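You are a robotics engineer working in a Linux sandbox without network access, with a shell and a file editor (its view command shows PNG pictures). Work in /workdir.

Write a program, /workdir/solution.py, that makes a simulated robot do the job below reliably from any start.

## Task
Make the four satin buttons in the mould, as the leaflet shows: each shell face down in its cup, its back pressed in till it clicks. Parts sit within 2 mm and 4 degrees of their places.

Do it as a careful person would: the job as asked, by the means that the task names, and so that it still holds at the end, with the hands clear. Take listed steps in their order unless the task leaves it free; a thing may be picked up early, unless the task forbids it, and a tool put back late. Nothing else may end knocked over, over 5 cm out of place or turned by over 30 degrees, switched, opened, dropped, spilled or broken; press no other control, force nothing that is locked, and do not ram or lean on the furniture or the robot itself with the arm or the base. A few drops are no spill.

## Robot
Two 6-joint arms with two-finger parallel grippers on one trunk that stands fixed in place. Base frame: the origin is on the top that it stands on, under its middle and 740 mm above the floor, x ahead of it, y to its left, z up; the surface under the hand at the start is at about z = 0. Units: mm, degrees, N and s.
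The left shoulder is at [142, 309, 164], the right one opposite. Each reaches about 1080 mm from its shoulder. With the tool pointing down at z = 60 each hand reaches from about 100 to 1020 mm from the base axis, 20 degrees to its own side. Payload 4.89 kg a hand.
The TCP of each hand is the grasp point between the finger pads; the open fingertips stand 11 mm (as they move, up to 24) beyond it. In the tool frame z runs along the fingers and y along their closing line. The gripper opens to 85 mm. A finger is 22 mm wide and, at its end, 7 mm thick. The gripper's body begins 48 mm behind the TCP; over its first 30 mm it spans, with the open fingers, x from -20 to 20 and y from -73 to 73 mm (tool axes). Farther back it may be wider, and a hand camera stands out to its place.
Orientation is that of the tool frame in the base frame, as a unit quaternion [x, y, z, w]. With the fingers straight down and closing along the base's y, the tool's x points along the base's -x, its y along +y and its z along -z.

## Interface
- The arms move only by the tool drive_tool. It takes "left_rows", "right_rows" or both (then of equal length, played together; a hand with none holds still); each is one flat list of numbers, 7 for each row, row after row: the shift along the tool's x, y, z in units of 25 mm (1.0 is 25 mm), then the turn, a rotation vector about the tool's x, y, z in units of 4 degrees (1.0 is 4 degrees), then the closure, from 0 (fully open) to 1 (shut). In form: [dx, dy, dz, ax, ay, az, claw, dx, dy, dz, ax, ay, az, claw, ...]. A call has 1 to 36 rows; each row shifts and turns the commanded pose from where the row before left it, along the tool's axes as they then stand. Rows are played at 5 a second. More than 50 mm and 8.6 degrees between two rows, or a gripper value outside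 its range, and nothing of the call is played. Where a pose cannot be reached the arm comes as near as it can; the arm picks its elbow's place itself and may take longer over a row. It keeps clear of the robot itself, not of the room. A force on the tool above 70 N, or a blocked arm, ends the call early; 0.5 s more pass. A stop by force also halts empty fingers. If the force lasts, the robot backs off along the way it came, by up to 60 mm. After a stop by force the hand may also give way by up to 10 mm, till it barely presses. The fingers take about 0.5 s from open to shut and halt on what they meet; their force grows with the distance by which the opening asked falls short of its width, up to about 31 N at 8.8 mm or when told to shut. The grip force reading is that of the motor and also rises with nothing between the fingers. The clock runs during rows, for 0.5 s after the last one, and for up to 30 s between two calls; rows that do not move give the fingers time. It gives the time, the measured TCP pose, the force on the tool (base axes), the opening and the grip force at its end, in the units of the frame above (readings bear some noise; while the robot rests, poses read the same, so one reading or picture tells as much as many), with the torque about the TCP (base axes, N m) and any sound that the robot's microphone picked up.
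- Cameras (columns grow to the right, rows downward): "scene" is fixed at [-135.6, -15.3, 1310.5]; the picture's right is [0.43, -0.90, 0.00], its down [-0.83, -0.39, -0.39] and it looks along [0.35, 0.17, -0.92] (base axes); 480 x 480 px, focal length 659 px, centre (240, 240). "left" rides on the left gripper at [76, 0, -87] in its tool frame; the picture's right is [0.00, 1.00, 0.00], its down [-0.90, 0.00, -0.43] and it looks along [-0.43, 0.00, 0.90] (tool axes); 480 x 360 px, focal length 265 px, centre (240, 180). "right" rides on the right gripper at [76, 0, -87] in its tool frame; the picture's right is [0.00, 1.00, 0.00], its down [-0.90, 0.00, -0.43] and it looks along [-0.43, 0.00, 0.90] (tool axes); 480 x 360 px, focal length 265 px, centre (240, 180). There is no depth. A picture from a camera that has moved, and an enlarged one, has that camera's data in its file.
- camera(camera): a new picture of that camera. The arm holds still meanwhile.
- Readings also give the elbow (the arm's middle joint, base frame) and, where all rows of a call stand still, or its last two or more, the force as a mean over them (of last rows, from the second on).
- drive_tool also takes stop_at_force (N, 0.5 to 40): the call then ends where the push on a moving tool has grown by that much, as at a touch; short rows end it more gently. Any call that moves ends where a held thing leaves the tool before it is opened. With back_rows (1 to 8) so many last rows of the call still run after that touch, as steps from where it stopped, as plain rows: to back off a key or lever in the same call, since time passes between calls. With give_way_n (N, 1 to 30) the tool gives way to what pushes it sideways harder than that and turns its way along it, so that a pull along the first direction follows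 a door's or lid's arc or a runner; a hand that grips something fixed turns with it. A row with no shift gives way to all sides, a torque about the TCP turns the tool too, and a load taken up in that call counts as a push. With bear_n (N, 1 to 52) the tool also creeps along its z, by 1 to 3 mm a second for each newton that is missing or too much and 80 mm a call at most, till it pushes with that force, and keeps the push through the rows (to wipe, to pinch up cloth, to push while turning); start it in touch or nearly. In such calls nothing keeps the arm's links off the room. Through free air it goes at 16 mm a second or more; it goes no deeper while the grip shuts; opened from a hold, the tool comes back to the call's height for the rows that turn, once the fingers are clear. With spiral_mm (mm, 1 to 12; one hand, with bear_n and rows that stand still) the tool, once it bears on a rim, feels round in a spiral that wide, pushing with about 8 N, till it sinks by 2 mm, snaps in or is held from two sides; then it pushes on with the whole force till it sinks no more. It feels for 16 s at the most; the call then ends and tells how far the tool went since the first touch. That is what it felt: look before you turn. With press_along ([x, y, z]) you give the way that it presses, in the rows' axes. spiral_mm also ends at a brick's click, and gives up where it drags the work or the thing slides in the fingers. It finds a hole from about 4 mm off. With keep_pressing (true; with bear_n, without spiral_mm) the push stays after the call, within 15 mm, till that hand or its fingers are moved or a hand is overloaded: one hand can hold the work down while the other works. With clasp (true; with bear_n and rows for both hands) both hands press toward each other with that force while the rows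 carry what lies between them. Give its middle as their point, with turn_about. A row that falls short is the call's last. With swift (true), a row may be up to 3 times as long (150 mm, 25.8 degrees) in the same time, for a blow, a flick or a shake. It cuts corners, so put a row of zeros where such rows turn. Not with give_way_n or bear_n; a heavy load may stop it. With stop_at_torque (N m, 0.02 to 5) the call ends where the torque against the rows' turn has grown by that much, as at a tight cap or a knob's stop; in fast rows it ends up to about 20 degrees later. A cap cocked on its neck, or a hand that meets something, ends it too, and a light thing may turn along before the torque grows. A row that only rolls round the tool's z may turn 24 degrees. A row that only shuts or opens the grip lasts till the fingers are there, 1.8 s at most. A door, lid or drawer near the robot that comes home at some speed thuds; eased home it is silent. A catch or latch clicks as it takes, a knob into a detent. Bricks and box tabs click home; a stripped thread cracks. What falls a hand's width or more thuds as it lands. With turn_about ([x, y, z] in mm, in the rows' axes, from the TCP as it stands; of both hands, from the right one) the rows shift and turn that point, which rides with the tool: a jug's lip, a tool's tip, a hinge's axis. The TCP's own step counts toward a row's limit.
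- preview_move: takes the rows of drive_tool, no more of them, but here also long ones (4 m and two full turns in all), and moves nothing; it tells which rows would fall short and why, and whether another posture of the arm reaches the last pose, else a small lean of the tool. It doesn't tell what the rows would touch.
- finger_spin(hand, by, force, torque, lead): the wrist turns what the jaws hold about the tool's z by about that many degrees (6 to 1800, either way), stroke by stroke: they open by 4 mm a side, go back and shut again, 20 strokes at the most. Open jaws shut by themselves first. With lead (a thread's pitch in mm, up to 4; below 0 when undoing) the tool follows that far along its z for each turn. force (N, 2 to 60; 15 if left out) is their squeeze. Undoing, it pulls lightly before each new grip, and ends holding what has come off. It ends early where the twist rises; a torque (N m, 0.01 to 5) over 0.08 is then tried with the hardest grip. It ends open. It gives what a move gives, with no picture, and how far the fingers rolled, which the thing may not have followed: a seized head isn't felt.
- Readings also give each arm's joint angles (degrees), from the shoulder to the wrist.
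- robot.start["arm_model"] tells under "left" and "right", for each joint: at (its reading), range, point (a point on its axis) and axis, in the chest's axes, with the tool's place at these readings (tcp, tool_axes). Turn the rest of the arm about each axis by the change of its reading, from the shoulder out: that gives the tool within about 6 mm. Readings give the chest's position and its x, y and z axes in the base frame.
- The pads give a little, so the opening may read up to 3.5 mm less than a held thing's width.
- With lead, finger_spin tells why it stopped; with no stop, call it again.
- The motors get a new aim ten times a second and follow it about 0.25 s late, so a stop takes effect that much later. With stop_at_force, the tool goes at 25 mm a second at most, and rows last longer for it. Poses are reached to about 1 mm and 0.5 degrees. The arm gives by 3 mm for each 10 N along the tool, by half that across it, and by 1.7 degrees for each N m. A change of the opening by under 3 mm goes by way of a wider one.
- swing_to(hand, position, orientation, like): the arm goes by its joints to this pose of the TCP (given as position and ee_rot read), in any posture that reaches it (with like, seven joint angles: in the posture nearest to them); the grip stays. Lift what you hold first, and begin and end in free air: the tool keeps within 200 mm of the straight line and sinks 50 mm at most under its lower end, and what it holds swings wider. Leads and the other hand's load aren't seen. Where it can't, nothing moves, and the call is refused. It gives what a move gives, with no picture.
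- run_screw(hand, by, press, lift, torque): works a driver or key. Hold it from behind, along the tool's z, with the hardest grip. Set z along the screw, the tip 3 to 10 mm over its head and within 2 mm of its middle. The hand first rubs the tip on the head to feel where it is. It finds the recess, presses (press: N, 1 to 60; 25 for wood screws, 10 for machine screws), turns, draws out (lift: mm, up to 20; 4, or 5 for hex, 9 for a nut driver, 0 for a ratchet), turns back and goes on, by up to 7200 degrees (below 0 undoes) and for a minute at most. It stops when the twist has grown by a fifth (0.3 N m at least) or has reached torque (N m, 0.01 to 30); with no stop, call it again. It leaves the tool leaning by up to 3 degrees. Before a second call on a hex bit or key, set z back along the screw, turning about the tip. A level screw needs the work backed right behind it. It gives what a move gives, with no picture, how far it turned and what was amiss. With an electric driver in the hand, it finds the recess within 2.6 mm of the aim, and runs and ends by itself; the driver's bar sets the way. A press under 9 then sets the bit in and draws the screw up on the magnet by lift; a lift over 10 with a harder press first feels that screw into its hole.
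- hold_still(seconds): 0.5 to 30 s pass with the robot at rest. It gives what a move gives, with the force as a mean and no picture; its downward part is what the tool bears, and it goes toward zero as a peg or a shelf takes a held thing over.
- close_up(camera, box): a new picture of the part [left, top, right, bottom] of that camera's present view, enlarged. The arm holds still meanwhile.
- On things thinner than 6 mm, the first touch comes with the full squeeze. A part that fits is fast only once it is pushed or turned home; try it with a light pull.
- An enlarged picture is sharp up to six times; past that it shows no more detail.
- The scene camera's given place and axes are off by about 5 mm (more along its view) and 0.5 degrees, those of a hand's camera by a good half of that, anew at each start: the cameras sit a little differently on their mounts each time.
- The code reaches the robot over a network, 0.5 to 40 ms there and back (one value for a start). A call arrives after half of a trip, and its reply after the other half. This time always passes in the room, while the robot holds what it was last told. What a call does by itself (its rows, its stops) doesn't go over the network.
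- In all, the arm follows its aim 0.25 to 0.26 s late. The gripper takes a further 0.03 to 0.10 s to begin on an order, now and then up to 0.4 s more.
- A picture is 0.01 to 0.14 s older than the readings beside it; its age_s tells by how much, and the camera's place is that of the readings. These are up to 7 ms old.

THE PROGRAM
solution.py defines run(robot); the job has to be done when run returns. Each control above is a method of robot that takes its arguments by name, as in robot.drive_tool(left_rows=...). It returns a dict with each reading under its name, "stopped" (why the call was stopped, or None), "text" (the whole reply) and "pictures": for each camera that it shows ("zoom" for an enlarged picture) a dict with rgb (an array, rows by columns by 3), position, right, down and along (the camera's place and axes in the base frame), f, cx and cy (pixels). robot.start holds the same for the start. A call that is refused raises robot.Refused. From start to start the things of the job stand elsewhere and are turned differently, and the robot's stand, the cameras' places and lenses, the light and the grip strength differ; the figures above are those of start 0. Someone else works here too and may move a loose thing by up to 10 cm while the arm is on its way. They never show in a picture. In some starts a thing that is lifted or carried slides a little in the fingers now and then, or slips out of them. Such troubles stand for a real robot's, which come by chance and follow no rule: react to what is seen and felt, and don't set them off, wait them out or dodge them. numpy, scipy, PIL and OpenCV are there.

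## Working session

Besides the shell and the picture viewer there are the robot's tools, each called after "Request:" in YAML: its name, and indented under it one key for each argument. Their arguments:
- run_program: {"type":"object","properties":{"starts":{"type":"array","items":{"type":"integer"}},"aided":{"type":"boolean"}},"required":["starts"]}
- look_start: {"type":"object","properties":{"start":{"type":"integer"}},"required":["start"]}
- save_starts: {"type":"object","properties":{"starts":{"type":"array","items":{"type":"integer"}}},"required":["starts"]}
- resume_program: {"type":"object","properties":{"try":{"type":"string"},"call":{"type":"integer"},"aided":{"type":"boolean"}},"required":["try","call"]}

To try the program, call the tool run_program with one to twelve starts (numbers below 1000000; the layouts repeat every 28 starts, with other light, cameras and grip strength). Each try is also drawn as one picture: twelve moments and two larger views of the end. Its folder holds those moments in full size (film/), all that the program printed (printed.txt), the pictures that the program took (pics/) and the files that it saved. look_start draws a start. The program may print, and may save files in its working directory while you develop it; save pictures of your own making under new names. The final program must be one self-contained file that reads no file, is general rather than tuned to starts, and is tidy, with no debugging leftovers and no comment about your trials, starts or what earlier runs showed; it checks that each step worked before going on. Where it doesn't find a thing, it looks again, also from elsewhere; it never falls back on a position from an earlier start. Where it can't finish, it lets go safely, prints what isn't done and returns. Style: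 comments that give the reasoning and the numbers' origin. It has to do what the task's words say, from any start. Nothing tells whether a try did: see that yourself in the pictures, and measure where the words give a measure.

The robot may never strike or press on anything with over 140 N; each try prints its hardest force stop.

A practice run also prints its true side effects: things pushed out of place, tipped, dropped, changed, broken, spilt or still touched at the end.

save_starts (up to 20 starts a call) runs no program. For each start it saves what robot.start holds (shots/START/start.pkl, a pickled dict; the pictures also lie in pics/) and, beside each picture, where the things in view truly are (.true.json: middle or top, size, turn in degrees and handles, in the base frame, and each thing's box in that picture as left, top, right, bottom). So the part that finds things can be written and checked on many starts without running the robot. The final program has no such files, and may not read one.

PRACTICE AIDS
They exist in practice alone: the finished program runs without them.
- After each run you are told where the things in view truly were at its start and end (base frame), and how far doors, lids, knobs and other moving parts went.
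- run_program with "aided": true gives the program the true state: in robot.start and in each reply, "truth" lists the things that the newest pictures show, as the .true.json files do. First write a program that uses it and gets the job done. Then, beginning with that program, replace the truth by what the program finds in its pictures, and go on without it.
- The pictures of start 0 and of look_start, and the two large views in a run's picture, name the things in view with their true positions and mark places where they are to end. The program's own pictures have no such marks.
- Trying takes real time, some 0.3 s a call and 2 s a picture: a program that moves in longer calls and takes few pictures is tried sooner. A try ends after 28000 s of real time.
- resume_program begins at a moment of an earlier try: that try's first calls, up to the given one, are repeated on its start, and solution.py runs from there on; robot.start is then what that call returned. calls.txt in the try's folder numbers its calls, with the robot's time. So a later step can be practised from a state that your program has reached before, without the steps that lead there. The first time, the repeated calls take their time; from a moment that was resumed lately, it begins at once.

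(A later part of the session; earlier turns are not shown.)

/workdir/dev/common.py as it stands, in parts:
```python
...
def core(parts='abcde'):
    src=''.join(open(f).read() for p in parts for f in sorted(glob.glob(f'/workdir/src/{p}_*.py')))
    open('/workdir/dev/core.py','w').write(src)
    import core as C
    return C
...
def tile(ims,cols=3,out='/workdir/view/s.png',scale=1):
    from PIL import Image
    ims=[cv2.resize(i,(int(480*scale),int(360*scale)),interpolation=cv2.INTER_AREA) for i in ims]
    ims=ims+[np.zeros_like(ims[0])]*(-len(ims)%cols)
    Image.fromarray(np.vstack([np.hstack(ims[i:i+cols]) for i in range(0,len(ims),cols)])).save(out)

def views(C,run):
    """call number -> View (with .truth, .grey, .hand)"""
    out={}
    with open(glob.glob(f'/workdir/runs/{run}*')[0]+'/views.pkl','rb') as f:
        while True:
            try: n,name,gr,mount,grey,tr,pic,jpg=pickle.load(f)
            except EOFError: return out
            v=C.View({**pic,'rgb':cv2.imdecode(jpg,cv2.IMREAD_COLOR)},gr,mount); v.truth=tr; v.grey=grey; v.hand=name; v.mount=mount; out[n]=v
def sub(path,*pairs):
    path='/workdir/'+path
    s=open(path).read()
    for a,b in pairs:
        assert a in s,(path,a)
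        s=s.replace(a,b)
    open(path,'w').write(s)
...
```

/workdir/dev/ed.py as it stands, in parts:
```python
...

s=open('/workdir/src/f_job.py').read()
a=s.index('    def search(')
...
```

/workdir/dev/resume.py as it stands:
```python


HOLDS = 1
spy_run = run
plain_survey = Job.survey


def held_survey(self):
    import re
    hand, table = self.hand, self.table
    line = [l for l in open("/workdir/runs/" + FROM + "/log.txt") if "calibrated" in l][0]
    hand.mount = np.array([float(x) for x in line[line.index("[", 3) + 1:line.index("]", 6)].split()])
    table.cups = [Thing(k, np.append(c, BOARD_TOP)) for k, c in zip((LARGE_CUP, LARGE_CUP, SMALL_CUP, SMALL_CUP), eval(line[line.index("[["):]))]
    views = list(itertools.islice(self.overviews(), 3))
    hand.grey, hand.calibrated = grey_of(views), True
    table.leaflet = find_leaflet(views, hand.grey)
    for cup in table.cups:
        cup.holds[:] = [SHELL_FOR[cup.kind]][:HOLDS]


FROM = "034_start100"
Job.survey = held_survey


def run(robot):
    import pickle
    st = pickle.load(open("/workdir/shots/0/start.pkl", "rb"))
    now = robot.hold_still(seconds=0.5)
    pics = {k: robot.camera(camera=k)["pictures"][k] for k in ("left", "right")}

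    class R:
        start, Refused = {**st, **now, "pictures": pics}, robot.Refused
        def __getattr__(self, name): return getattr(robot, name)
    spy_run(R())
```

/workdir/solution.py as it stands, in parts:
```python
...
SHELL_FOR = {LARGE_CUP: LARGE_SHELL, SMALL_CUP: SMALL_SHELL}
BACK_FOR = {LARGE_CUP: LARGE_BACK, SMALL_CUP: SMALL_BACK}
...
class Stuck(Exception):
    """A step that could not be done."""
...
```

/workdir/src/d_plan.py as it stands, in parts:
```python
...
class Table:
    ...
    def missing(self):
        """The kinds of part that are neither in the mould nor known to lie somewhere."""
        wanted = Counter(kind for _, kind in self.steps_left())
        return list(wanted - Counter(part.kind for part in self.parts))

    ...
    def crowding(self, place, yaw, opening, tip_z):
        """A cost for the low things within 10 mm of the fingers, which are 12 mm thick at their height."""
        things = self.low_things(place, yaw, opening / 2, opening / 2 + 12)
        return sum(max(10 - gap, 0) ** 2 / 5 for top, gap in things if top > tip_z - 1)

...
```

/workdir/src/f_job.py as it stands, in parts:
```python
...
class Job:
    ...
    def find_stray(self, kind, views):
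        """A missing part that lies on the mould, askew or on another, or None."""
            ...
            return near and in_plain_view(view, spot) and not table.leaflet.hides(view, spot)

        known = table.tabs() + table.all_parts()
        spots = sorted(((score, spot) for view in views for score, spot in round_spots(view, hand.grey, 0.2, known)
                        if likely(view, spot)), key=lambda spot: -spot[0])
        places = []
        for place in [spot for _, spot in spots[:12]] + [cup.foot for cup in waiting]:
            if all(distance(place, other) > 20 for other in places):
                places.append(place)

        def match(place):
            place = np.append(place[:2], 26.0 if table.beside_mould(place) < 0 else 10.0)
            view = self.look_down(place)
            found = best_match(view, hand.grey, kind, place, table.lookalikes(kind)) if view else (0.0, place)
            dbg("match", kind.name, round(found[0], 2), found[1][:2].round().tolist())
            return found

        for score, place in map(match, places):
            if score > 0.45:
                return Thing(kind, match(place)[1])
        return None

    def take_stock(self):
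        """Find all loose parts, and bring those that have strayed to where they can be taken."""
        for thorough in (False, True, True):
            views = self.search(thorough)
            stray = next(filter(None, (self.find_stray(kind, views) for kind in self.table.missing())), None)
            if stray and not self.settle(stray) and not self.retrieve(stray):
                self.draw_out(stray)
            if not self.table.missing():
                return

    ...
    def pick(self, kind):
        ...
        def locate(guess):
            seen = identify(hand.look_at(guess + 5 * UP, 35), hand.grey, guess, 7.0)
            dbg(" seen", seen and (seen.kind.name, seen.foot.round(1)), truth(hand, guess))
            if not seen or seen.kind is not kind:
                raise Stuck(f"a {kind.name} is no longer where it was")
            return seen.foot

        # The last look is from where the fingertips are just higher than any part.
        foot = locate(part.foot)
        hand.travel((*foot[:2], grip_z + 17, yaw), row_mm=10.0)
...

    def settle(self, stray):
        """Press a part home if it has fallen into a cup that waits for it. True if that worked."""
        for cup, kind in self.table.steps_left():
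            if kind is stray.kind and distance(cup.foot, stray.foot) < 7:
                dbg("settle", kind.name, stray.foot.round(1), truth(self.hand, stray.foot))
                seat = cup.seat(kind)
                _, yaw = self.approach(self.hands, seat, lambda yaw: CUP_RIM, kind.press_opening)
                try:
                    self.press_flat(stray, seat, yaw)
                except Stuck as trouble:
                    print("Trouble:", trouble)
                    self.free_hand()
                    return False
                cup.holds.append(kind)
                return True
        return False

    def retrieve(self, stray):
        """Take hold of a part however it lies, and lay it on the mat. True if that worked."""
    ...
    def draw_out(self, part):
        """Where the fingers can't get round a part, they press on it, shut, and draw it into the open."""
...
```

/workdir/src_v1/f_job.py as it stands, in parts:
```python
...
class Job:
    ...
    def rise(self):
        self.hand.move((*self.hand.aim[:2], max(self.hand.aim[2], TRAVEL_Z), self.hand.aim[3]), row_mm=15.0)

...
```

```bash
cd /workdir; for s in 111 114 115 116; do echo == $s; grep -n "DROP" runs/040_start$s/log.txt | tail -1; L=$(grep -n "DROP" runs/040_start$s/log.txt | tail -1 | cut -d: -f1); sed -n "$L,\$p" runs/040_start$s/log.txt | cut -c1-210 | head -28; done
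```

```text
== 111
151:[485] DROP small shell path [([41.0, 5.0, 15.0], 77)]
[485] DROP small shell path [([41.0, 5.0, 15.0], 77)]
[486] TROUBLE drop [311.   37.5 108.5  40.5] 24.3 [('large shell', [310.0, 96.0, 24.0], 0), ('large shell', [310.0, 160.0, 24.0], 0), ('small shell', [351.0, 43.0, 15.0], 77)]
[490] spot False 0.95 [108. -66.] ('large back', array([106.8, -65.3,   0. ])) [('largen back', [108.0, -65.0, 7.0], 0)]
[491] spot False 0.94 [388. -56.] ('small back', array([388.8, -54.4,   0. ])) [('smalln back', [390.0, -55.0, 7.0], 0)]
[492] spot False 0.74 [310. -54.] None []
[496] spot False 0.94 [256. 246.] ('small shell', array([256.1, 243.8,   0. ])) [('small shell', [257.0, 244.0, 6.0], 0)]
[497] spot False 0.94 [140. 128.] ('large back', array([139.6, 128.9,   0. ])) [('largen back', [141.0, 129.0, 7.0], 0)]
[498] spot False 0.93 [230. 142.] ('small back', array([229., 142.,   0.])) [('smalln back', [230.0, 142.0, 7.0], 0)]
[505] spot False 0.73 [308. -54.] None []
[506] spot False 0.63 [358.  52.] None [('small shell', [351.0, 43.0, 15.0], 77)]
[510] spot False 0.65 [308. 206.] None []
[511] spot False 0.62 [174. 506.] None []
[512] spot False 0.61 [358.  30.] None [('small shell', [351.0, 43.0, 15.0], 77)]
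[516] spot False 0.81 [310. 204.] None []
[517] spot False 0.66 [352.  42.] None [('small shell', [351.0, 43.0, 15.0], 77)]
[521] spot False 0.76 [350.  46.] None [('small shell', [351.0, 43.0, 15.0], 77)]
[522] spot False 0.73 [312. -54.] None []
[525] match small shell 0.55 [351.0, 43.0]
[528] match small shell 0.56 [351.0, 42.0]
[531] retrieve small shell [350.7  42.5  10. ] [('small shell', [351.0, 43.0, 15.0], 77)]
[533]  approach right 44
[542]  gripped 0.1 28.6
[545] draw small shell [350.7  42.5  10. ] [('small shell', [351.0, 43.0, 15.0], 77)]
[547]  approach right 2
[558]  drawn [386.  42.  76.] []
[562] spot True 0.94 [108. -66.] ('large back', array([107.1, -65.1,   0. ])) []
[563] spot True 0.93 [388. -54.] ('small back', array([388.9, -54.3,   0. ])) []
[564] spot True 0.93 [378.  38.] None []
== 114
184:[560] DROP small back path [([-35.0, 35.0, 23.0], 0)]
[560] DROP small back path [([-35.0, 35.0, 23.0], 0)]
[561] TROUBLE drop [310.6 -15.2 122.1  22.8] 0.1 [('large shell', [310.0, 96.0, 24.0], 0), ('large shell', [310.0, 160.0, 24.0], 0), ('small shell', [310.0, 38.0, 24.0], 0), ('small shell', [310.0, -16.0, 24.0]
[565] spot False 0.8 [310. -54.] None []
[575] spot False 0.83 [278.  24.] ('small back', array([279.3,  23.9,   0. ])) [('smalln back', [276.0, 19.0, 23.0], 0)]
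[575] pick small back [279.3  23.9   0. ]
[577]  approach right 0
[578]  seen None [('smalln back', [276.0, 19.0, 23.0], 0)]
[579] TROUBLE a small back is no longer where it was [278.9  23.9  75.7  -0. ] 25.9 [('large shell', [310.0, 96.0, 24.0], 0), ('large shell', [310.0, 160.0, 24.0], 0), ('small shell', [310.0, 38.0, 24.0], 0), (
[583] spot False 0.79 [310. -54.] None []
[593] spot False 0.82 [278.  22.] ('small back', array([279.3,  23.6,   0. ])) [('smalln back', [276.0, 19.0, 23.0], 0)]
[593] pick small back [279.3  23.6   0. ]
[595]  approach right 0
[596]  seen None [('smalln back', [276.0, 19.0, 23.0], 0)]
[597] TROUBLE a small back is no longer where it was [2.79e+02 2.22e+01 7.51e+01 2.00e-01] 25.9 [('large shell', [310.0, 96.0, 24.0], 0), ('large shell', [310.0, 160.0, 24.0], 0), ('small shell', [310.0, 38.0, 
[601] spot False 0.83 [310. -54.] None []
[611] spot False 0.82 [278.  22.] ('small back', array([279.3,  23.6,   0. ])) [('smalln back', [276.0, 19.0, 23.0], 0)]
[611] pick small back [279.3  23.6   0. ]
[613]  approach right 0
[614]  seen None [('smalln back', [276.0, 19.0, 23.0], 0)]
[615] TROUBLE a small back is no longer where it was [2.78e+02 2.16e+01 7.48e+01 2.00e-01] 25.9 [('large shell', [310.0, 96.0, 24.0], 0), ('large shell', [310.0, 160.0, 24.0], 0), ('small shell', [310.0, 38.0, 
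[619] spot False 0.81 [310. -54.] None []
[629] spot False 0.82 [278.  22.] ('small back', array([279.4,  23.4,   0. ])) [('smalln back', [276.0, 19.0, 23.0], 0)]
[629] pick small back [279.4  23.4   0. ]
[631]  approach right 0
[632]  seen ('small back', array([285.2,  17.8,   0. ])) [('smalln back', [276.0, 19.0, 23.0], 0)]
[634]  seen None [('smalln back', [276.0, 19.0, 23.0], 0)]
[635] TROUBLE a small back is no longer where it was [2.841e+02 1.600e+01 4.760e+01 2.000e-01] 25.9 [('large shell', [310.0, 96.0, 24.0], 0), ('large shell', [310.0, 160.0, 24.0], 0), ('small shell', [310.0, 38
== 115
223:[657] DROP large back path [([1.0, -2.0, 34.0], 9)]
[657] DROP large back path [([1.0, -2.0, 34.0], 9)]
[658] TROUBLE drop [309.3 161.  110.7 160.3] 0.2 [('large shell', [310.0, 160.0, 24.0], 0), ('large shell', [310.0, 96.0, 24.0], 0), ('small shell', [310.0, -16.0, 24.0], 0), ('small shell', [310.0, 38.0, 24.0]
[662] spot False 0.92 [ 386. -104.] ('small back', array([ 387.6, -102.4,    0. ])) [('smalln back', [388.0, -103.0, 7.0], 0)]
[663] spot False 0.76 [310. -56.] None []
[667] spot False 0.93 [400. 146.] ('large back', array([401.3, 146.1,   0. ])) [('largen back', [399.0, 143.0, 7.0], 180)]
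[671] spot False 0.92 [276. 284.] ('small back', array([275.7, 283.6,   0. ])) [('smalln back', [275.0, 284.0, 7.0], 0)]
[675] spot False 0.71 [308. -54.] None []
[679] spot False 0.72 [310. 204.] None []
[683] spot False 0.81 [312. 204.] None []
[687] spot False 0.8 [312. -54.] None []
[688] spot False 0.68 [ 26. 194.] None []
[691] settle large back [312.2 157.2  25. ] [('large shell', [310.0, 160.0, 24.0], 0), ('largen back', [311.0, 158.0, 34.0], 9)]
[693]  approach right 180
[700]  flat large back -0.1 True 3.5
[702]  placed [0.9 0.2] [('large shell', [310.0, 160.0, 24.0], 0), ('largen back', [310.0, 160.0, 32.0], 0)]
[702] pick large back [401.3 146.1   0. ]
[704]  approach right 155
[705]  seen ('large back', array([394. , 145.1,   0. ])) [('largen back', [399.0, 143.0, 7.0], 180)]
[707]  seen None [('largen back', [399.0, 143.0, 7.0], 180)]
[708] TROUBLE a large back is no longer where it was [395.7 145.1  46.8 155.5] 26.2 [('large shell', [310.0, 160.0, 24.0], 0), ('large shell', [310.0, 96.0, 24.0], 0), ('small shell', [310.0, -16.0, 24.0], 0), 
[713] spot False 0.91 [ 388. -104.] ('small back', array([ 387.7, -102.4,    0. ])) [('smalln back', [388.0, -103.0, 7.0], 0)]
[714] spot False 0.76 [310. -56.] None []
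[718] spot False 0.94 [400. 146.] ('large back', array([401.4, 146.2,   0. ])) [('largen back', [399.0, 143.0, 7.0], 180)]
[719] spot False 0.93 [274. 282.] ('small back', array([274.7, 283.7,   0. ])) [('smalln back', [275.0, 284.0, 7.0], 0)]
[719] pick large back [401.4 146.2   0. ]
[721]  approach right 89
[722]  seen ('large back', array([398.7, 148. ,   0. ])) [('largen back', [399.0, 143.0, 7.0], 180)]
[724]  seen None [('largen back', [399.0, 143.0, 7.0], 180)]
== 116
78:[230] DROP small shell path [([-32.0, -96.0, 10.0], 36)]
[230] DROP small shell path [([-32.0, -96.0, 10.0], 36)]
[231] TROUBLE drop [310.8  37.9 107.1  51.6] 25.3 [('large shell', [310.0, 160.0, 24.0], 0), ('large shell', [310.0, 96.0, 24.0], 0), ('small shell', [278.0, -58.0, 10.0], 36)]
[235] spot False 0.93 [226. -60.] ('small back', array([225.4, -59.6,   0. ])) [('smalln back', [226.0, -59.0, 7.0], 0)]
[236] spot False 0.93 [ 392. -106.] ('small back', array([ 392.6, -106.2,    0. ])) [('smalln back', [393.0, -106.0, 7.0], 0)]
[237] spot False 0.92 [126.  20.] ('large back', array([125. ,  20.4,   0. ])) [('largen back', [126.0, 21.0, 7.0], 0)]
[238] spot False 0.84 [276. -56.] ('small shell', array([277. , -57.3,   0. ])) [('small shell', [278.0, -58.0, 10.0], 36)]
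[239] spot False 0.67 [310. -56.] None []
[243] spot False 0.92 [ 68. 212.] ('small shell', array([ 70. , 210.3,   0. ])) [('small shell', [71.0, 211.0, 6.0], 0)]
[244] spot False 0.61 [-60. 244.] None []
[248] spot False 0.94 [388. 294.] ('large back', array([388.6, 294.5,   0. ])) [('largen back', [389.0, 294.0, 7.0], 0)]
[248] pick small shell [277.  -57.3   0. ]
[250]  approach right 41
[251]  seen None [('small shell', [278.0, -58.0, 10.0], 36)]
[252] TROUBLE a small shell is no longer where it was [275.3 -59.3  78.2  40.7] 43.4 [('large shell', [310.0, 96.0, 24.0], 0), ('small shell', [278.0, -58.0, 10.0], 36)]
[256] spot False 0.94 [226. -60.] ('small back', array([225.3, -59.5,   0. ])) [('smalln back', [226.0, -59.0, 7.0], 0)]
[257] spot False 0.93 [ 392. -106.] ('small back', array([ 392.6, -106.1,    0. ])) [('smalln back', [393.0, -106.0, 7.0], 0)]
[258] spot False 0.93 [126.  20.] ('large back', array([125. ,  20.5,   0. ])) [('largen back', [126.0, 21.0, 7.0], 0)]
[259] spot False 0.84 [276. -56.] ('small shell', array([276.9, -57.1,   0. ])) [('small shell', [278.0, -58.0, 10.0], 36)]
[260] spot False 0.66 [310. -56.] None []
[264] spot False 0.91 [ 68. 210.] ('small shell', array([ 70.5, 210.1,   0. ])) [('small shell', [71.0, 211.0, 6.0], 0)]
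[265] spot False 0.74 [ 14. 288.] None []
[269] spot False 0.94 [388. 294.] ('large back', array([388.3, 294.6,   0. ])) [('largen back', [389.0, 294.0, 7.0], 0)]
[269] pick small shell [276.9 -57.1   0. ]
[271]  approach right 41
[272]  seen None [('small shell', [278.0, -58.0, 10.0], 36)]
[273] TROUBLE a small shell is no longer where it was [277.4 -59.3  78.1  40.2] 43.4 [('large shell', [310.0, 96.0, 24.0], 0), ('small shell', [278.0, -58.0, 10.0], 36)]
[277] spot False 0.93 [226. -60.] ('small back', array([225.5, -59.6,   0. ])) [('smalln back', [226.0, -59.0, 7.0], 0)]
[278] spot False 0.93 [126.  20.] ('large back', array([125.1,  20.4,   0. ])) [('largen back', [126.0, 21.0, 7.0], 0)]
```

```bash
cd /workdir; cat dev/common.py; ls dev; ls runs/040_start111; ls runs/040_start111/pics | head -5
```

```text
import sys,glob,json,pickle,os,re
sys.path.insert(0,'/workdir/dev'); sys.path.insert(0,'/workdir')
import numpy as np
from vis import load
def truth(s):
    out={}
    for t in (s%28,s%28+28):
        for f in glob.glob(f'/workdir/shots/{t}/pics/*.true.json'):
            for e in json.load(open(f))['things']:
                if 'centre' in e: out[(e['name'],tuple(e['centre']))]=e
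    return list(out.values())
def leaflet_truth(s):
    return [e for e in truth(s) if e['name']=='leaflet' and abs(e['centre'][1])<400 and e['size'][2]<280][0]
KN={'large satin button shell':'large shell','small satin button shell':'small shell','large button back':'large back','small button back':'small back'}
def parts_truth(s):
    return [(KN[e['name']],np.array(e['centre'][:2])) for e in truth(s) if e['name'] in KN]
import importlib, cv2
def core(parts='abcde'):
    src=''.join(open(f).read() for p in parts for f in sorted(glob.glob(f'/workdir/src/{p}_*.py')))
    open('/workdir/dev/core.py','w').write(src)
    import core as C
    return C
def mkview(C,f,width=85.,mount=np.zeros(6)):
    p=load(f) if isinstance(f,str) else f
    A=np.column_stack([p['right'],p['down'],p['along']])
    N=np.column_stack([[0,1,0],[-.9027,0,-.4302],[-.4302,0,.9027]])
    R=A@N.T
    return C.View(p,(p['position']-R@[76,0,-86.5],R,width),mount)
def shots(run):
    """call number (as in log.txt) -> picture file"""
    d=glob.glob(f'/workdir/runs/{run}*')[0]
    ns=[int(l.split()[0]) for l in open(d+'/moves.txt') if l.split()[1] in ('camera','close_up')]
    fs=[f for f in sorted(glob.glob(d+'/pics/*.png'),key=lambda f:int(os.path.basename(f).split('_')[0])) if not os.path.basename(f).startswith('000')]
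    return dict(zip(ns,fs))
def overlay(C,v,kind,foot,s=1,text=''):
    im=cv2.resize(v.picture['rgb'],None,fx=s,fy=s,interpolation=cv2.INTER_CUBIC)
    if kind is not None:
        pts,_=C.edge_points(v,kind,foot); pts=pts[v.shows(foot+pts)]
        for u,w in v.pixels(foot+pts): cv2.circle(im,(int(u*16*s-8),int(w*16*s-8)),14,(255,0,0),-1,cv2.LINE_AA,4)
    cv2.putText(im,text,(3,14),0,0.5,(255,255,0),1,cv2.LINE_AA)
    return im
def tile(ims,cols=3,out='/workdir/view/s.png',scale=1):
    from PIL import Image
    ims=[cv2.resize(i,(int(480*scale),int(360*scale)),interpolation=cv2.INTER_AREA) for i in ims]
    ims=ims+[np.zeros_like(ims[0])]*(-len(ims)%cols)
    Image.fromarray(np.vstack([np.hstack(ims[i:i+cols]) for i in range(0,len(ims),cols)])).save(out)

def views(C,run):
    """call number -> View (with .truth, .grey, .hand)"""
    out={}
    with open(glob.glob(f'/workdir/runs/{run}*')[0]+'/views.pkl','rb') as f:
        while True:
            try: n,name,gr,mount,grey,tr,pic,jpg=pickle.load(f)
            except EOFError: return out
            v=C.View({**pic,'rgb':cv2.imdecode(jpg,cv2.IMREAD_COLOR)},gr,mount); v.truth=tr; v.grey=grey; v.hand=name; v.mount=mount; out[n]=v
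def sub(path,*pairs):
    path='/workdir/'+path
    s=open(path).read()
    for a,b in pairs:
        assert a in s,(path,a)
        s=s.replace(a,b)
    open(path,'w').write(s)
def events(run):
    d=glob.glob(f'/workdir/runs/{run}*')[0]
    return [(int(m[1]),m[2],l) for l in open(d+'/log.txt') for m in [re.match(r'\[(\d+)\]\s+(\S+)',l)] if m]
build.sh
common.py
core.py
debug.py
drops.py
e1.py
e10.py
e11.py
e12.py
e13.py
e2.py
e3.py
e4.py
e5.py
e6.py
e7.py
e8.py
e9.py
ed.py
lib0.py
lib1.py
m1.py
m2.py
m3.py
ov.py
r10.py
r9.py
resume.py
sheet.py
stat.py
strays.pkl
t1.py
t2.py
t3.py
t4.py
t5.py
t6.py
t7.py
vis.py
x1.py
x10.py
x11.py
x12.py
x13.py
x14.py
x2.py
x3.py
x4.py
x5.py
x6.py
x7.py
x8.py
x9.py
calls.txt
film
film.png
log.txt
moves.txt
pics
printed.txt
solution.py
views.pkl
000_left.json
000_left.png
000_right.json
000_right.png
000_scene.json
```

```bash
cd /workdir; sed -n 531,560p runs/040_start111/moves.txt | cut -c1-220; grep -n "truly\|small shell" runs/040_start111/log.txt | sed -n 1,200p | tail -5 | cut -c1-200; grep -n "DROP\|retrieve\|gripped\|draw\|set down" runs/040_start115/log.txt | cut -c1-200; grep -n "180)" runs/040_start115/log.txt | head -2 | cut -c1-400
```

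```text
531 close_up 0 None None None None None ['2.46 times; it has an f, cx and cy of its own']
532 preview_move 3 None None None None None ['every row is in reach']
533 drive_tool 20 [350.8, 43.3, 76.3] [0.6, -0.5, 0.5] 42.4 0.0 481.9 []
534 drive_tool 3 [350.5, 43.3, 72.0] [0.3, -0.8, 0.0] 42.4 0.0 483.1 []
535 drive_tool 3 [351.3, 42.8, 67.7] [0.2, -0.3, -0.6] 42.4 0.1 484.2 []
536 drive_tool 3 [350.0, 42.6, 64.1] [0.5, 0.0, 0.0] 42.4 0.0 485.3 []
537 drive_tool 3 [350.3, 42.7, 60.2] [0.5, -0.1, -0.1] 42.4 0.0 486.5 []
538 drive_tool 3 [350.3, 42.5, 56.7] [-0.6, -0.9, 0.3] 42.4 0.0 487.6 []
539 drive_tool 3 [350.6, 42.7, 52.4] [0.2, -0.6, 0.0] 42.4 0.0 488.7 []
540 drive_tool 3 [350.5, 42.6, 48.7] [0.1, 0.1, -0.3] 42.4 0.1 489.9 []
541 drive_tool 3 [350.5, 42.6, 48.7] [0.3, 0.1, -0.2] 24.2 0.0 491.4 []
542 drive_tool 3 [350.8, 43.6, 52.5] [-2.2, 0.3, 8.9] 0.1 30.3 492.7 []
543 drive_tool 5 [350.8, 43.6, 53.0] [-0.6, 0.0, 10.1] 3.5 0.0 494.8 []
544 drive_tool 3 [350.8, 43.8, 53.4] [0.0, 0.8, 0.2] 43.0 0.1 496.7 []
545 drive_tool 4 [350.7, 42.1, 74.5] [-0.7, 0.7, -0.1] 43.0 0.0 498.1 []
546 preview_move 1 None None None None None ['every row is in reach']
547 drive_tool 8 [350.7, 43.2, 73.8] [-0.6, 0.8, -0.2] 0.2 27.4 500.3 []
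548 drive_tool 3 [349.9, 42.5, 71.0] [-0.2, 0.3, -0.5] 0.2 28.0 501.4 []
549 drive_tool 3 [350.4, 41.6, 68.3] [0.0, 0.3, -0.4] 0.2 28.5 502.5 []
550 drive_tool 3 [351.6, 42.5, 65.2] [0.3, 0.4, 0.1] 0.2 27.7 503.6 []
551 drive_tool 3 [351.1, 42.5, 62.6] [0.0, 0.3, 0.2] 0.2 27.6 504.8 []
552 drive_tool 3 [351.1, 42.5, 59.0] [-0.5, -0.2, 0.2] 0.2 28.2 505.9 []
553 drive_tool 3 [351.2, 42.3, 55.9] [-0.7, -0.2, 0.8] 0.2 28.0 507.1 []
554 drive_tool 3 [351.1, 42.3, 53.0] [-0.4, -0.3, -0.6] 0.2 27.8 508.2 []
555 drive_tool 3 [351.4, 43.0, 52.7] [-0.1, 0.0, 0.1] 0.2 27.7 509.2 ["stopped in row 2 (right hand): the force on the tool changed by as much as was asked; the commanded pose now lies on the row's line, as far along as 
556 drive_tool 12 [386.8, 42.3, 50.7] [0.1, 0.3, 0.4] 0.2 28.1 512.1 []
557 drive_tool 4 [386.4, 42.0, 76.0] [-0.5, -0.7, 0.3] 0.2 28.0 513.4 []
558 camera 0 None None None None None ['taken']
559 preview_move 2 None None None None None ['every row is in reach']
560 drive_tool 14 [291.3, -133.6, 340.0] [1.7, 0.7, 0.3] 0.2 29.0 516.8 []
846:[2323] match small shell 0.95 [181.0, 34.0]
847:[2326] match small shell 0.95 [181.0, 34.0]
848:[2332] retrieve small shell [180.8  34.4  10. ] [('small shell', [180.0, 34.0, 6.0], 180)]
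852:[2372]  set down [179.94908836  74.16891075   0.        ] [('small shell', [178.0, 74.0, 6.0], 180)]
853:[2373] TROUBLE no small shell was found [180.4  73.8  76.2 181.1] 0.0 [('large shell', [310.0, 96.0, 24.0], 0), ('large shell', [310.0, 160.0, 24.0], 0), ('small shell', [178.0, 74.0, 6.0], 180), 
14:[55] DROP large shell over [([-4.0, -1.0, 26.0], 9)]
42:[128] DROP large shell path [([-40.0, -79.0, 18.0], 63)]
62:[175] retrieve large shell [268.4  17.   10. ] [('large shell', [270.0, 17.0, 18.0], 63)]
64:[187]  gripped 38.1 17.6
66:[206]  set down [225.35236645  33.61744004   0.        ] [('large shell', [243.0, 34.0, 6.0], 0)]
98:[282] DROP small shell over [([3.0, 1.0, 25.0], 10)]
122:[350] DROP small shell path [([-14.0, 31.0, 26.0], 35)]
138:[393] retrieve small shell [297.   15.3  26. ] [('small shell', [297.0, 15.0, 26.0], 35)]
140:[402]  gripped 28.1 29.2
142:[423]  set down [225.35236645  33.61744004   0.        ] [('small shell', [229.0, 36.0, 6.0], 0)]
171:[498] DROP large back path [([58.0, -66.0, 7.0], 0)]
182:[531] DROP large back path [([44.0, -31.0, 9.0], 155)]
201:[583] retrieve large back [355.8 129.4  10. ] [('largen back', [354.0, 129.0, 9.0], 155)]
203:[596]  gripped 0.0 17.0
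204:[599] draw large back [355.8 129.4  10. ] [('largen back', [354.0, 129.0, 9.0], 155)]
206:[618]  drawn [391. 138.  76.] [('largen back', [368.0, 94.0, 7.0], 0), ('largen back', [399.0, 143.0, 7.0], 180)]
223:[657] DROP large back path [([1.0, -2.0, 34.0], 9)]
206:[618]  drawn [391. 138.  76.] [('largen back', [368.0, 94.0, 7.0], 0), ('largen back', [399.0, 143.0, 7.0], 180)]
212:[630] spot True 0.93 [400. 146.] ('large back', array([401.4, 146.2,   0. ])) [('largen back', [399.0, 143.0, 7.0], 180)]
```

```bash
cd /workdir; python3 - <<'E'
import sys; sys.path.insert(0,'dev')
from common import *
C=core()
V=views(C,'040_start111')
ims=[V[n].picture['rgb'] for n in (525,528,558,564)]
V2=views(C,'040_start114'); ims+= [V2[575].picture['rgb']]
V3=views(C,'040_start116'); ims+= [V3[251].picture['rgb']]
tile(ims,3,scale=0.8)
E
```

```text
(no output)
```

View /workdir/view/s.png

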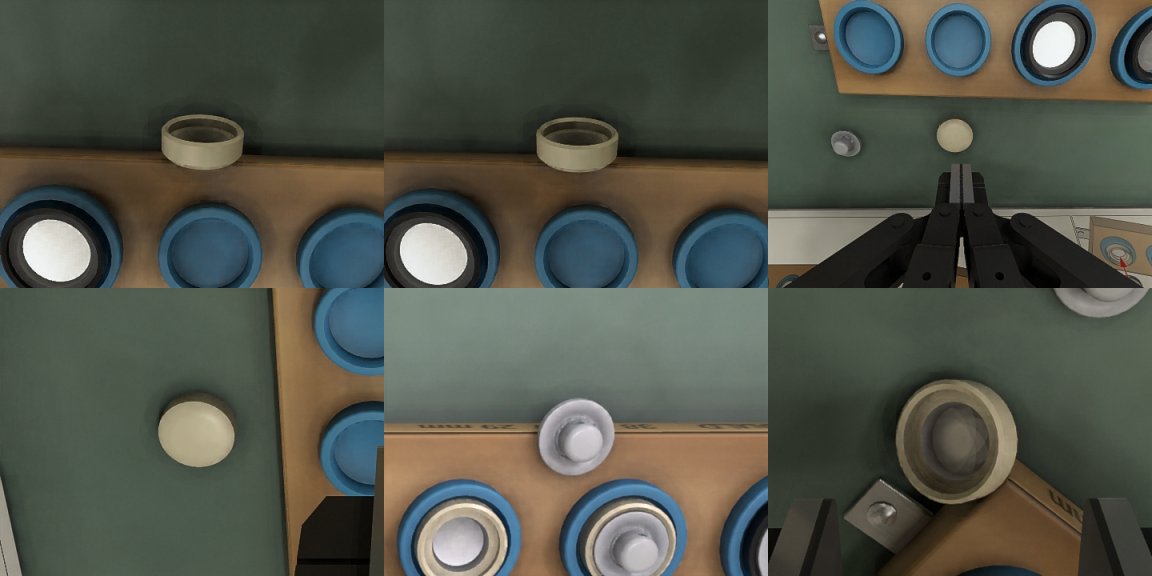

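```bash
cd /workdir; python3 - <<'E'
import sys; sys.path.insert(0,'dev')
from common import sub
sub('src/f_job.py',
('''                places.append(place)

        def match(place):
''','''                places.append(place)
        return self.find_near(kind, places)

    def find_near(self, kind, places):
        """A part that lies near one of these places, however it lies, or None."""
        hand, table = self.hand, self.table

        def match(place):
'''),
('''            stray = next(filter(None, (self.find_stray(kind, views) for kind in self.table.missing())), None)
            if stray and not self.settle(stray) and not self.retrieve(stray):
                self.draw_out(stray)
''','''            self.recover(next(filter(None, (self.find_stray(kind, views) for kind in self.table.missing())), None))
'''),
('''            if not seen or seen.kind is not kind:
                raise Stuck(f"a {kind.name} is no longer where it was")
''','''            if not seen or seen.kind is not kind:
                # It has been moved, or only seemed from afar to lie level.
                hand.rise()
                self.recover(self.find_near(kind, [guess]))
                raise Stuck(f"a {kind.name} did not lie ready where it had been seen")
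'''),
('''    def settle(self, stray):
''','''    def recover(self, stray):
        if stray and not self.settle(stray) and not self.retrieve(stray):
            self.draw_out(stray)

    def settle(self, stray):
'''))
sub('src/d_plan.py',('if top > tip_z - 1)','if top > tip_z - 0.5)'))
E
cat src/[a-f]_*.py dev/debug.py dev/resume.py > solution.py; sed -i 's/^FROM = .*/FROM = "040_start114"/' solution.py; sed -n 1,30p dev/resume.py | head -3; grep -n "TROUBLE drop" runs/040_start114/log.txt | tail -1 | cut -c1-30; sed -n 558,563p runs/040_start114/calls.txt | cut -c1-150;  sed -n 228,233p runs/040_start116/calls.txt | cut -c1-150
```

```text
HOLDS = 1
185:[561] TROUBLE drop [310.6 
558 509.3 s drive_tool
559 510.6 s drive_tool
560 510.6 s camera
561 510.6 s camera
562 510.6 s preview_move
563 513.3 s drive_tool
228 203.1 s drive_tool
229 204.5 s drive_tool
230 204.5 s camera
231 204.5 s camera
232 204.5 s preview_move
233 206.8 s drive_tool
```

```bash
cd /workdir; python3 - <<'E'
import sys; sys.path.insert(0,'dev')
from common import sub
sub('dev/resume.py',('''    for cup in table.cups:
        cup.holds[:] = [SHELL_FOR[cup.kind]][:HOLDS]''','''    for cup, count in zip(table.cups, HOLDS):
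        cup.holds[:] = [SHELL_FOR[cup.kind], BACK_FOR[cup.kind]][:count]'''))
E
cat > dev/res.sh <<'E'
cd /workdir; cat src/[a-f]_*.py dev/debug.py dev/resume.py > solution.py; sed -i "s/^FROM = .*/FROM = \"$1\"/; s/^HOLDS = .*/HOLDS = $2/" solution.py; python3 -c "import solution"
E
sh dev/res.sh 040_start114 "(2,2,2,1)"
```

```text
(no output)
```

Request:
resume_program:
  try: "040_start114"
  call: 561
  aided: true

```text
start 114: the program ran to its end; ended at 673 s after 158 calls; force stops 0; side effects: none; picture: runs/041_start114/film.png
truly, at the start (base frame, mm): large satin button shell middle [180.0, 139.0, 6.0], turned 28.0 degrees; large satin button shell middle [386.0, -130.0, 6.0], turned 169.0 degrees; small satin button shell middle [371.0, 70.0, 6.0], turned -4.0 degrees; small satin button shell middle [407.0, 358.0, 6.0], turned 36.0 degrees; large button back middle [326.0, -140.0, 7.0], turned -159.0 degrees; large button back middle [375.0, 3.0, 7.0], turned 162.0 degrees; small button back middle [302.0, 245.0, 7.0], turned -62.0 degrees; leaflet middle [547.0, 106.0, 133.0], turned -93.0 degrees; cloth weight middle [480.0, -365.0, 15.0], turned 90.0 degrees; gold cuff button middle [595.0, 585.0, 6.0], turned 90.0 degrees; flap template middle [300.0, -245.0, 11.0], turned -178.0 degrees; black ostrich plume middle [526.0, 622.0, 6.0], turned 179.0 degrees; cloth weight middle [480.0, -440.0, 15.0], turned 90.0 degrees; collar template middle [315.0, -350.0, 11.0], turned 2.0 degrees; black ostrich plume middle [448.0, 622.0, 6.0], turned -178.0 degrees; white ostrich plume middle [378.0, 622.0, 6.0], turned 177.0 degrees
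truly, at the end (base frame, mm): large satin button shell middle [310.0, 96.0, 24.0], turned 25.0 degrees; large satin button shell middle [310.0, 160.0, 24.0], turned 169.0 degrees; small satin button shell middle [310.0, 38.0, 24.0], turned 0.0 degrees; small satin button shell middle [310.0, -16.0, 24.0], turned 36.0 degrees; large button back middle [310.0, 160.0, 32.0], turned -161.0 degrees; large button back middle [310.0, 96.0, 32.0], turned 167.0 degrees; small button back middle [310.0, 38.0, 32.0], turned 79.0 degrees; small button back middle [310.0, -16.0, 32.0], turned 102.0 degrees; leaflet middle [547.0, 106.0, 133.0], turned -93.0 degrees
Trouble: a small back did not lie ready where it had been seen
Four buttons are made.
```

```bash
cd /workdir; cut -c1-200 runs/041*/log.txt | head -40; sh dev/res.sh 040_start116 "(1,1,0,0)"
```

```text
[17] spot False 0.76 [310. -54.] None []
[27] spot False 0.82 [278.  24.] ('small back', array([279.3,  23.6,   0. ])) [('smalln back', [276.0, 19.0, 23.0], 0)]
[27] pick small back [279.3  23.6   0. ]
[29]  approach right 0
[30]  seen None [('smalln back', [276.0, 19.0, 23.0], 0)]
[33] match small back 0.93 [275.0, 19.0]
[36] match small back 0.93 [278.0, 19.0]
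[39] retrieve small back [277.9  19.3  10. ] [('smalln back', [276.0, 19.0, 23.0], 0)]
[41]  approach right 0
[50]  gripped 11.3 24.0
[54]  approach right 0
[72]  set down [225.31548754  34.21848228   0.        ] [('smalln back', [224.0, 34.0, 7.0], 0)]
[73] TROUBLE a small back did not lie ready where it had been seen [ 2.265e+02  3.400e+01  7.550e+01 -2.000e-01] 0.1 [('large shell', [310.0, 96.0, 24.0], 0), ('large shell', [310.0, 160.0, 24.0], 0),
[77] spot False 0.93 [224.  32.] ('small back', array([223.5,  34.2,   0. ])) [('smalln back', [224.0, 34.0, 7.0], 0)]
[77] pick small back [223.5  34.2   0. ]
[79]  approach right 90
[80]  seen ('small back', array([223.2,  33.6,   0. ])) [('smalln back', [224.0, 34.0, 7.0], 0)]
[82]  seen ('small back', array([223. ,  33.6,   0. ])) [('smalln back', [224.0, 34.0, 7.0], 0)]
[91]  approach right 90
[93]  hold [-0.7 -0.  30. ] w 11.7 ('true', [0.1, 0.5, 0.2], 1)
[101]  down [-0.2  0.  -0.1] True 11.7
[102]  pressed [-0.   0.  -0.3] True
[110]  flat small back 0.0 True 3.5
[112]  placed [-0.6 -0.3] [('small shell', [310.0, -16.0, 24.0], 0), ('smalln back', [310.0, -16.0, 32.0], 0)]
[112] settle large back [309.6 160.6  25. ] [('large shell', [310.0, 160.0, 24.0], 0), ('largen back', [310.0, 160.0, 32.0], 0)]
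[114]  approach right 90
[120]  flat large back -0.1 True 3.0
[122]  placed [ 0.3 -0.8] [('large shell', [310.0, 160.0, 24.0], 0), ('largen back', [310.0, 160.0, 32.0], 0)]
[122] settle large back [310.   96.4  25. ] [('large shell', [310.0, 96.0, 24.0], 0), ('largen back', [310.0, 96.0, 32.0], 0)]
[124]  approach right 93
[130]  flat large back 0.0 True 3.9
[132]  placed [-0.2 -0.5] [('large shell', [310.0, 96.0, 24.0], 0), ('largen back', [310.0, 96.0, 32.0], 0)]
[132] settle small back [310.4  38.2  25. ] [('small shell', [310.0, 38.0, 24.0], 0), ('smalln back', [310.0, 38.0, 32.0], 0)]
[134]  approach right 94
[140]  flat small back -0.4 True 3.3
[142]  placed [-1.1 -0.7] [('small shell', [310.0, 38.0, 24.0], 0), ('smalln back', [310.0, 38.0, 32.0], 0)]
[142] settle small back [310.6 -15.7  25. ] [('small shell', [310.0, -16.0, 24.0], 0), ('smalln back', [310.0, -16.0, 32.0], 0)]
[144]  approach right 96
[151]  flat small back 0.1 True 3.3
[153]  placed [-0.6 -0.2] [('small shell', [310.0, -16.0, 24.0], 0), ('smalln back', [310.0, -16.0, 32.0], 0)]
```

Request:
resume_program:
  try: "040_start116"
  call: 231
  aided: true

```text
start 116: the program ran to its end; ended at 570 s after 357 calls; force stops 0; side effects: none; picture: runs/042_start116/film.png
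truly, at the start (base frame, mm): large satin button shell middle [256.0, 276.0, 6.0], turned 40.0 degrees; large satin button shell middle [119.0, 146.0, 6.0], turned 164.0 degrees; small satin button shell middle [71.0, 211.0, 6.0], turned -121.0 degrees; small satin button shell middle [265.0, -138.0, 6.0], turned -159.0 degrees; large button back middle [126.0, 21.0, 7.0], turned 88.0 degrees; large button back middle [389.0, 294.0, 7.0], turned -58.0 degrees; small button back middle [393.0, -106.0, 7.0], turned 173.0 degrees; small button back middle [226.0, -59.0, 7.0], turned 130.0 degrees; leaflet middle [545.0, -21.0, 133.0], turned -90.0 degrees; gold cuff button middle [595.0, 585.0, 6.0], turned 90.0 degrees; black ostrich plume middle [526.0, 622.0, 6.0], turned 179.0 degrees; black ostrich plume middle [448.0, 622.0, 6.0], turned -178.0 degrees; leaflet middle [691.0, 880.0, 149.0], turned -90.0 degrees; flap template middle [300.0, -245.0, 11.0], turned -178.0 degrees
truly, at the end (base frame, mm): large satin button shell middle [310.0, 160.0, 24.0], turned 42.0 degrees; large satin button shell middle [310.0, 96.0, 24.0], turned 166.0 degrees; small satin button shell middle [310.0, -16.0, 24.0], turned -121.0 degrees; small satin button shell middle [310.0, 38.0, 24.0], turned -166.0 degrees; large button back middle [310.0, 160.0, 32.0], turned 91.0 degrees; large button back middle [310.0, 96.0, 32.0], turned -57.0 degrees; small button back middle [310.0, -16.0, 32.0], turned 171.0 degrees; small button back middle [310.0, 38.0, 32.0], turned 130.0 degrees; leaflet middle [545.0, -21.0, 133.0], turned -90.0 degrees
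Trouble: a small shell did not lie ready where it had been seen
Trouble: a small shell did not lie ready where it had been seen
Four buttons are made.
```

```bash
cd /workdir; cut -c1-200 runs/042*/log.txt | head -30; sh dev/res.sh 040_start111 "(1,1,0,0)"
```

```text
[17] spot False 0.93 [126.  20.] ('large back', array([125.1,  20.2,   0. ])) [('largen back', [126.0, 21.0, 7.0], 0)]
[18] spot False 0.93 [388. 292.] ('large back', array([388.1, 294.4,   0. ])) [('largen back', [389.0, 294.0, 7.0], 0)]
[19] spot False 0.93 [226. -60.] ('small back', array([225.5, -59.8,   0. ])) [('smalln back', [226.0, -59.0, 7.0], 0)]
[20] spot False 0.93 [ 392. -106.] ('small back', array([ 392.7, -106.4,    0. ])) [('smalln back', [393.0, -106.0, 7.0], 0)]
[21] spot False 0.84 [276. -56.] ('small shell', array([277. , -57.5,   0. ])) [('small shell', [278.0, -58.0, 10.0], 36)]
[22] spot False 0.67 [310. -54.] None []
[26] spot False 0.92 [ 68. 210.] ('small shell', array([ 70.3, 210. ,   0. ])) [('small shell', [71.0, 211.0, 6.0], 0)]
[26] pick small shell [277.  -57.5   0. ]
[28]  approach right 41
[29]  seen None [('small shell', [278.0, -58.0, 10.0], 36)]
[32] match small shell 0.6 [277.0, -58.0]
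[35] match small shell 0.6 [277.0, -58.0]
[38] retrieve small shell [277.4 -58.5  10. ] [('small shell', [278.0, -58.0, 10.0], 36)]
[40]  approach right 58
[53]  gripped 29.2 5.6
[57]  approach right 60
[76]  set down [224.98581922  34.05735378   0.        ] [('small shell', [228.0, 35.0, 6.0], 0)]
[77] TROUBLE a small shell did not lie ready where it had been seen [224.9  34.3  75.3  60. ] 0.0 [('large shell', [310.0, 160.0, 24.0], 0), ('large shell', [310.0, 96.0, 24.0], 0)]
[81] spot False 0.94 [126.  20.] ('large back', array([125. ,  20.4,   0. ])) [('largen back', [126.0, 21.0, 7.0], 0)]
[82] spot False 0.93 [226.  36.] ('small shell', array([227.4,  34.9,   0. ])) [('small shell', [228.0, 35.0, 6.0], 0)]
[83] spot False 0.93 [ 392. -106.] ('small back', array([ 392.6, -106.2,    0. ])) [('smalln back', [393.0, -106.0, 7.0], 0)]
[84] spot False 0.92 [226. -60.] ('small back', array([225.3, -59.6,   0. ])) [('smalln back', [226.0, -59.0, 7.0], 0)]
[85] spot False 0.77 [310. -54.] None []
[89] spot False 0.94 [388. 292.] ('large back', array([388.4, 294.4,   0. ])) [('largen back', [389.0, 294.0, 7.0], 0)]
[90] spot False 0.91 [ 68. 210.] ('small shell', array([ 70.5, 210.1,   0. ])) [('small shell', [71.0, 211.0, 6.0], 0)]
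[90] pick small shell [227.4  34.9   0. ]
[92]  approach right 90
[93]  seen ('small shell', array([228. ,  34.5,   0. ])) [('small shell', [228.0, 35.0, 6.0], 0)]
[95]  seen None []
[99] match small shell 0.0 [228.0, 35.0]
```

Request:
resume_program:
  try: "040_start111"
  call: 486
  aided: true

```text
start 111: the program ran to its end; ended at 810 s after 342 calls; force stops 0; side effects: none; picture: runs/043_start111/film.png
truly, at the start (base frame, mm): large satin button shell middle [406.0, 290.0, 6.0], turned -3.0 degrees; large satin button shell middle [106.0, 63.0, 6.0], turned 34.0 degrees; small satin button shell middle [409.0, 55.0, 6.0], turned 16.0 degrees; small satin button shell middle [257.0, 244.0, 6.0], turned 84.0 degrees; large button back middle [108.0, -65.0, 7.0], turned -27.0 degrees; large button back middle [141.0, 129.0, 7.0], turned 176.0 degrees; small button back middle [230.0, 142.0, 7.0], turned -157.0 degrees; leaflet middle [553.0, 52.0, 133.0], turned -88.0 degrees; gold cuff button middle [595.0, 585.0, 6.0], turned 90.0 degrees; black ostrich plume middle [526.0, 622.0, 6.0], turned 179.0 degrees; black ostrich plume middle [448.0, 622.0, 6.0], turned -178.0 degrees; cloth weight middle [480.0, -365.0, 15.0], turned 90.0 degrees; white ostrich plume middle [378.0, 622.0, 6.0], turned 177.0 degrees; collar template middle [315.0, -350.0, 11.0], turned 2.0 degrees
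truly, at the end (base frame, mm): large satin button shell middle [310.0, 96.0, 24.0], turned -8.0 degrees; large satin button shell middle [310.0, 160.0, 24.0], turned 35.0 degrees; small satin button shell middle [310.0, 38.0, 24.0], turned -2.0 degrees; small satin button shell middle [310.0, -16.0, 24.0], turned 79.0 degrees; large button back middle [310.0, 160.0, 32.0], turned -27.0 degrees; large button back middle [310.0, 96.0, 32.0], turned 176.0 degrees; small button back middle [310.0, 38.0, 32.0], turned 139.0 degrees; small button back middle [310.0, -16.0, 32.0], turned -158.0 degrees; leaflet middle [553.0, 52.0, 133.0], turned -88.0 degrees
Four buttons are made.
```

```bash
cd /workdir; cut -c1-200 runs/043*/log.txt | grep -v spot | head -30
```

```text
[51] match small shell 0.55 [350.0, 43.0]
[54] match small shell 0.56 [350.0, 43.0]
[57] retrieve small shell [350.5  42.8  10. ] [('small shell', [351.0, 43.0, 15.0], 77)]
[59]  approach right 182
[69]  gripped 27.9 16.1
[73]  approach right 180
[89]  set down [224.97135332  34.25195629   0.        ] [('small shell', [210.0, 36.0, 6.0], 0)]
[103] pick small shell [209.   36.5   0. ]
[105]  approach right 92
[106]  seen ('small shell', array([210. ,  35.4,   0. ])) [('small shell', [210.0, 36.0, 6.0], 0)]
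[108]  seen ('small shell', array([210.5,  35.6,   0. ])) [('small shell', [210.0, 36.0, 6.0], 0)]
[117]  approach right 94
[119]  hold [-1.   0.  25.5] fit [-0.6 -0.4 -0. ] w 29.2 ('true', [-1.0, 0.2, -0.5], 6)
[124]  down [-0.1  0.5  4.1] False 29.2
[133]  flat small shell 0.0 False 1.2
[135]  placed [ 0.3 -0.9] [('small shell', [310.0, 38.0, 24.0], 0)]
[135] pick small shell [256. 244.   0.]
[137]  approach right 92
[138]  seen ('small shell', array([257. , 243.2,   0. ])) [('small shell', [257.0, 244.0, 6.0], 0)]
[140]  seen ('small shell', array([257.2, 243.1,   0. ])) [('small shell', [257.0, 244.0, 6.0], 0)]
[149]  approach right 90
[151]  hold [-0.5  0.  25.5] fit [-0.3 -0.3 -0. ] w 29.2 ('true', [-0.4, -0.1, -0.6], 4)
[156]  down [ 0.7 -0.4  4.3] False 29.2
[164]  flat small shell 0.1 False 1.6
[166]  placed [ 0.4 -0.5] [('small shell', [310.0, -16.0, 24.0], 0)]
[166] pick large back [106.8 -65.    0. ]
[168]  approach right 91
[169]  seen ('large back', array([108.2, -65.7,   0. ])) [('largen back', [108.0, -65.0, 7.0], 0)]
[171]  seen ('large back', array([108.4, -65.9,   0. ])) [('largen back', [108.0, -65.0, 7.0], 0)]
[180]  approach right 90
```

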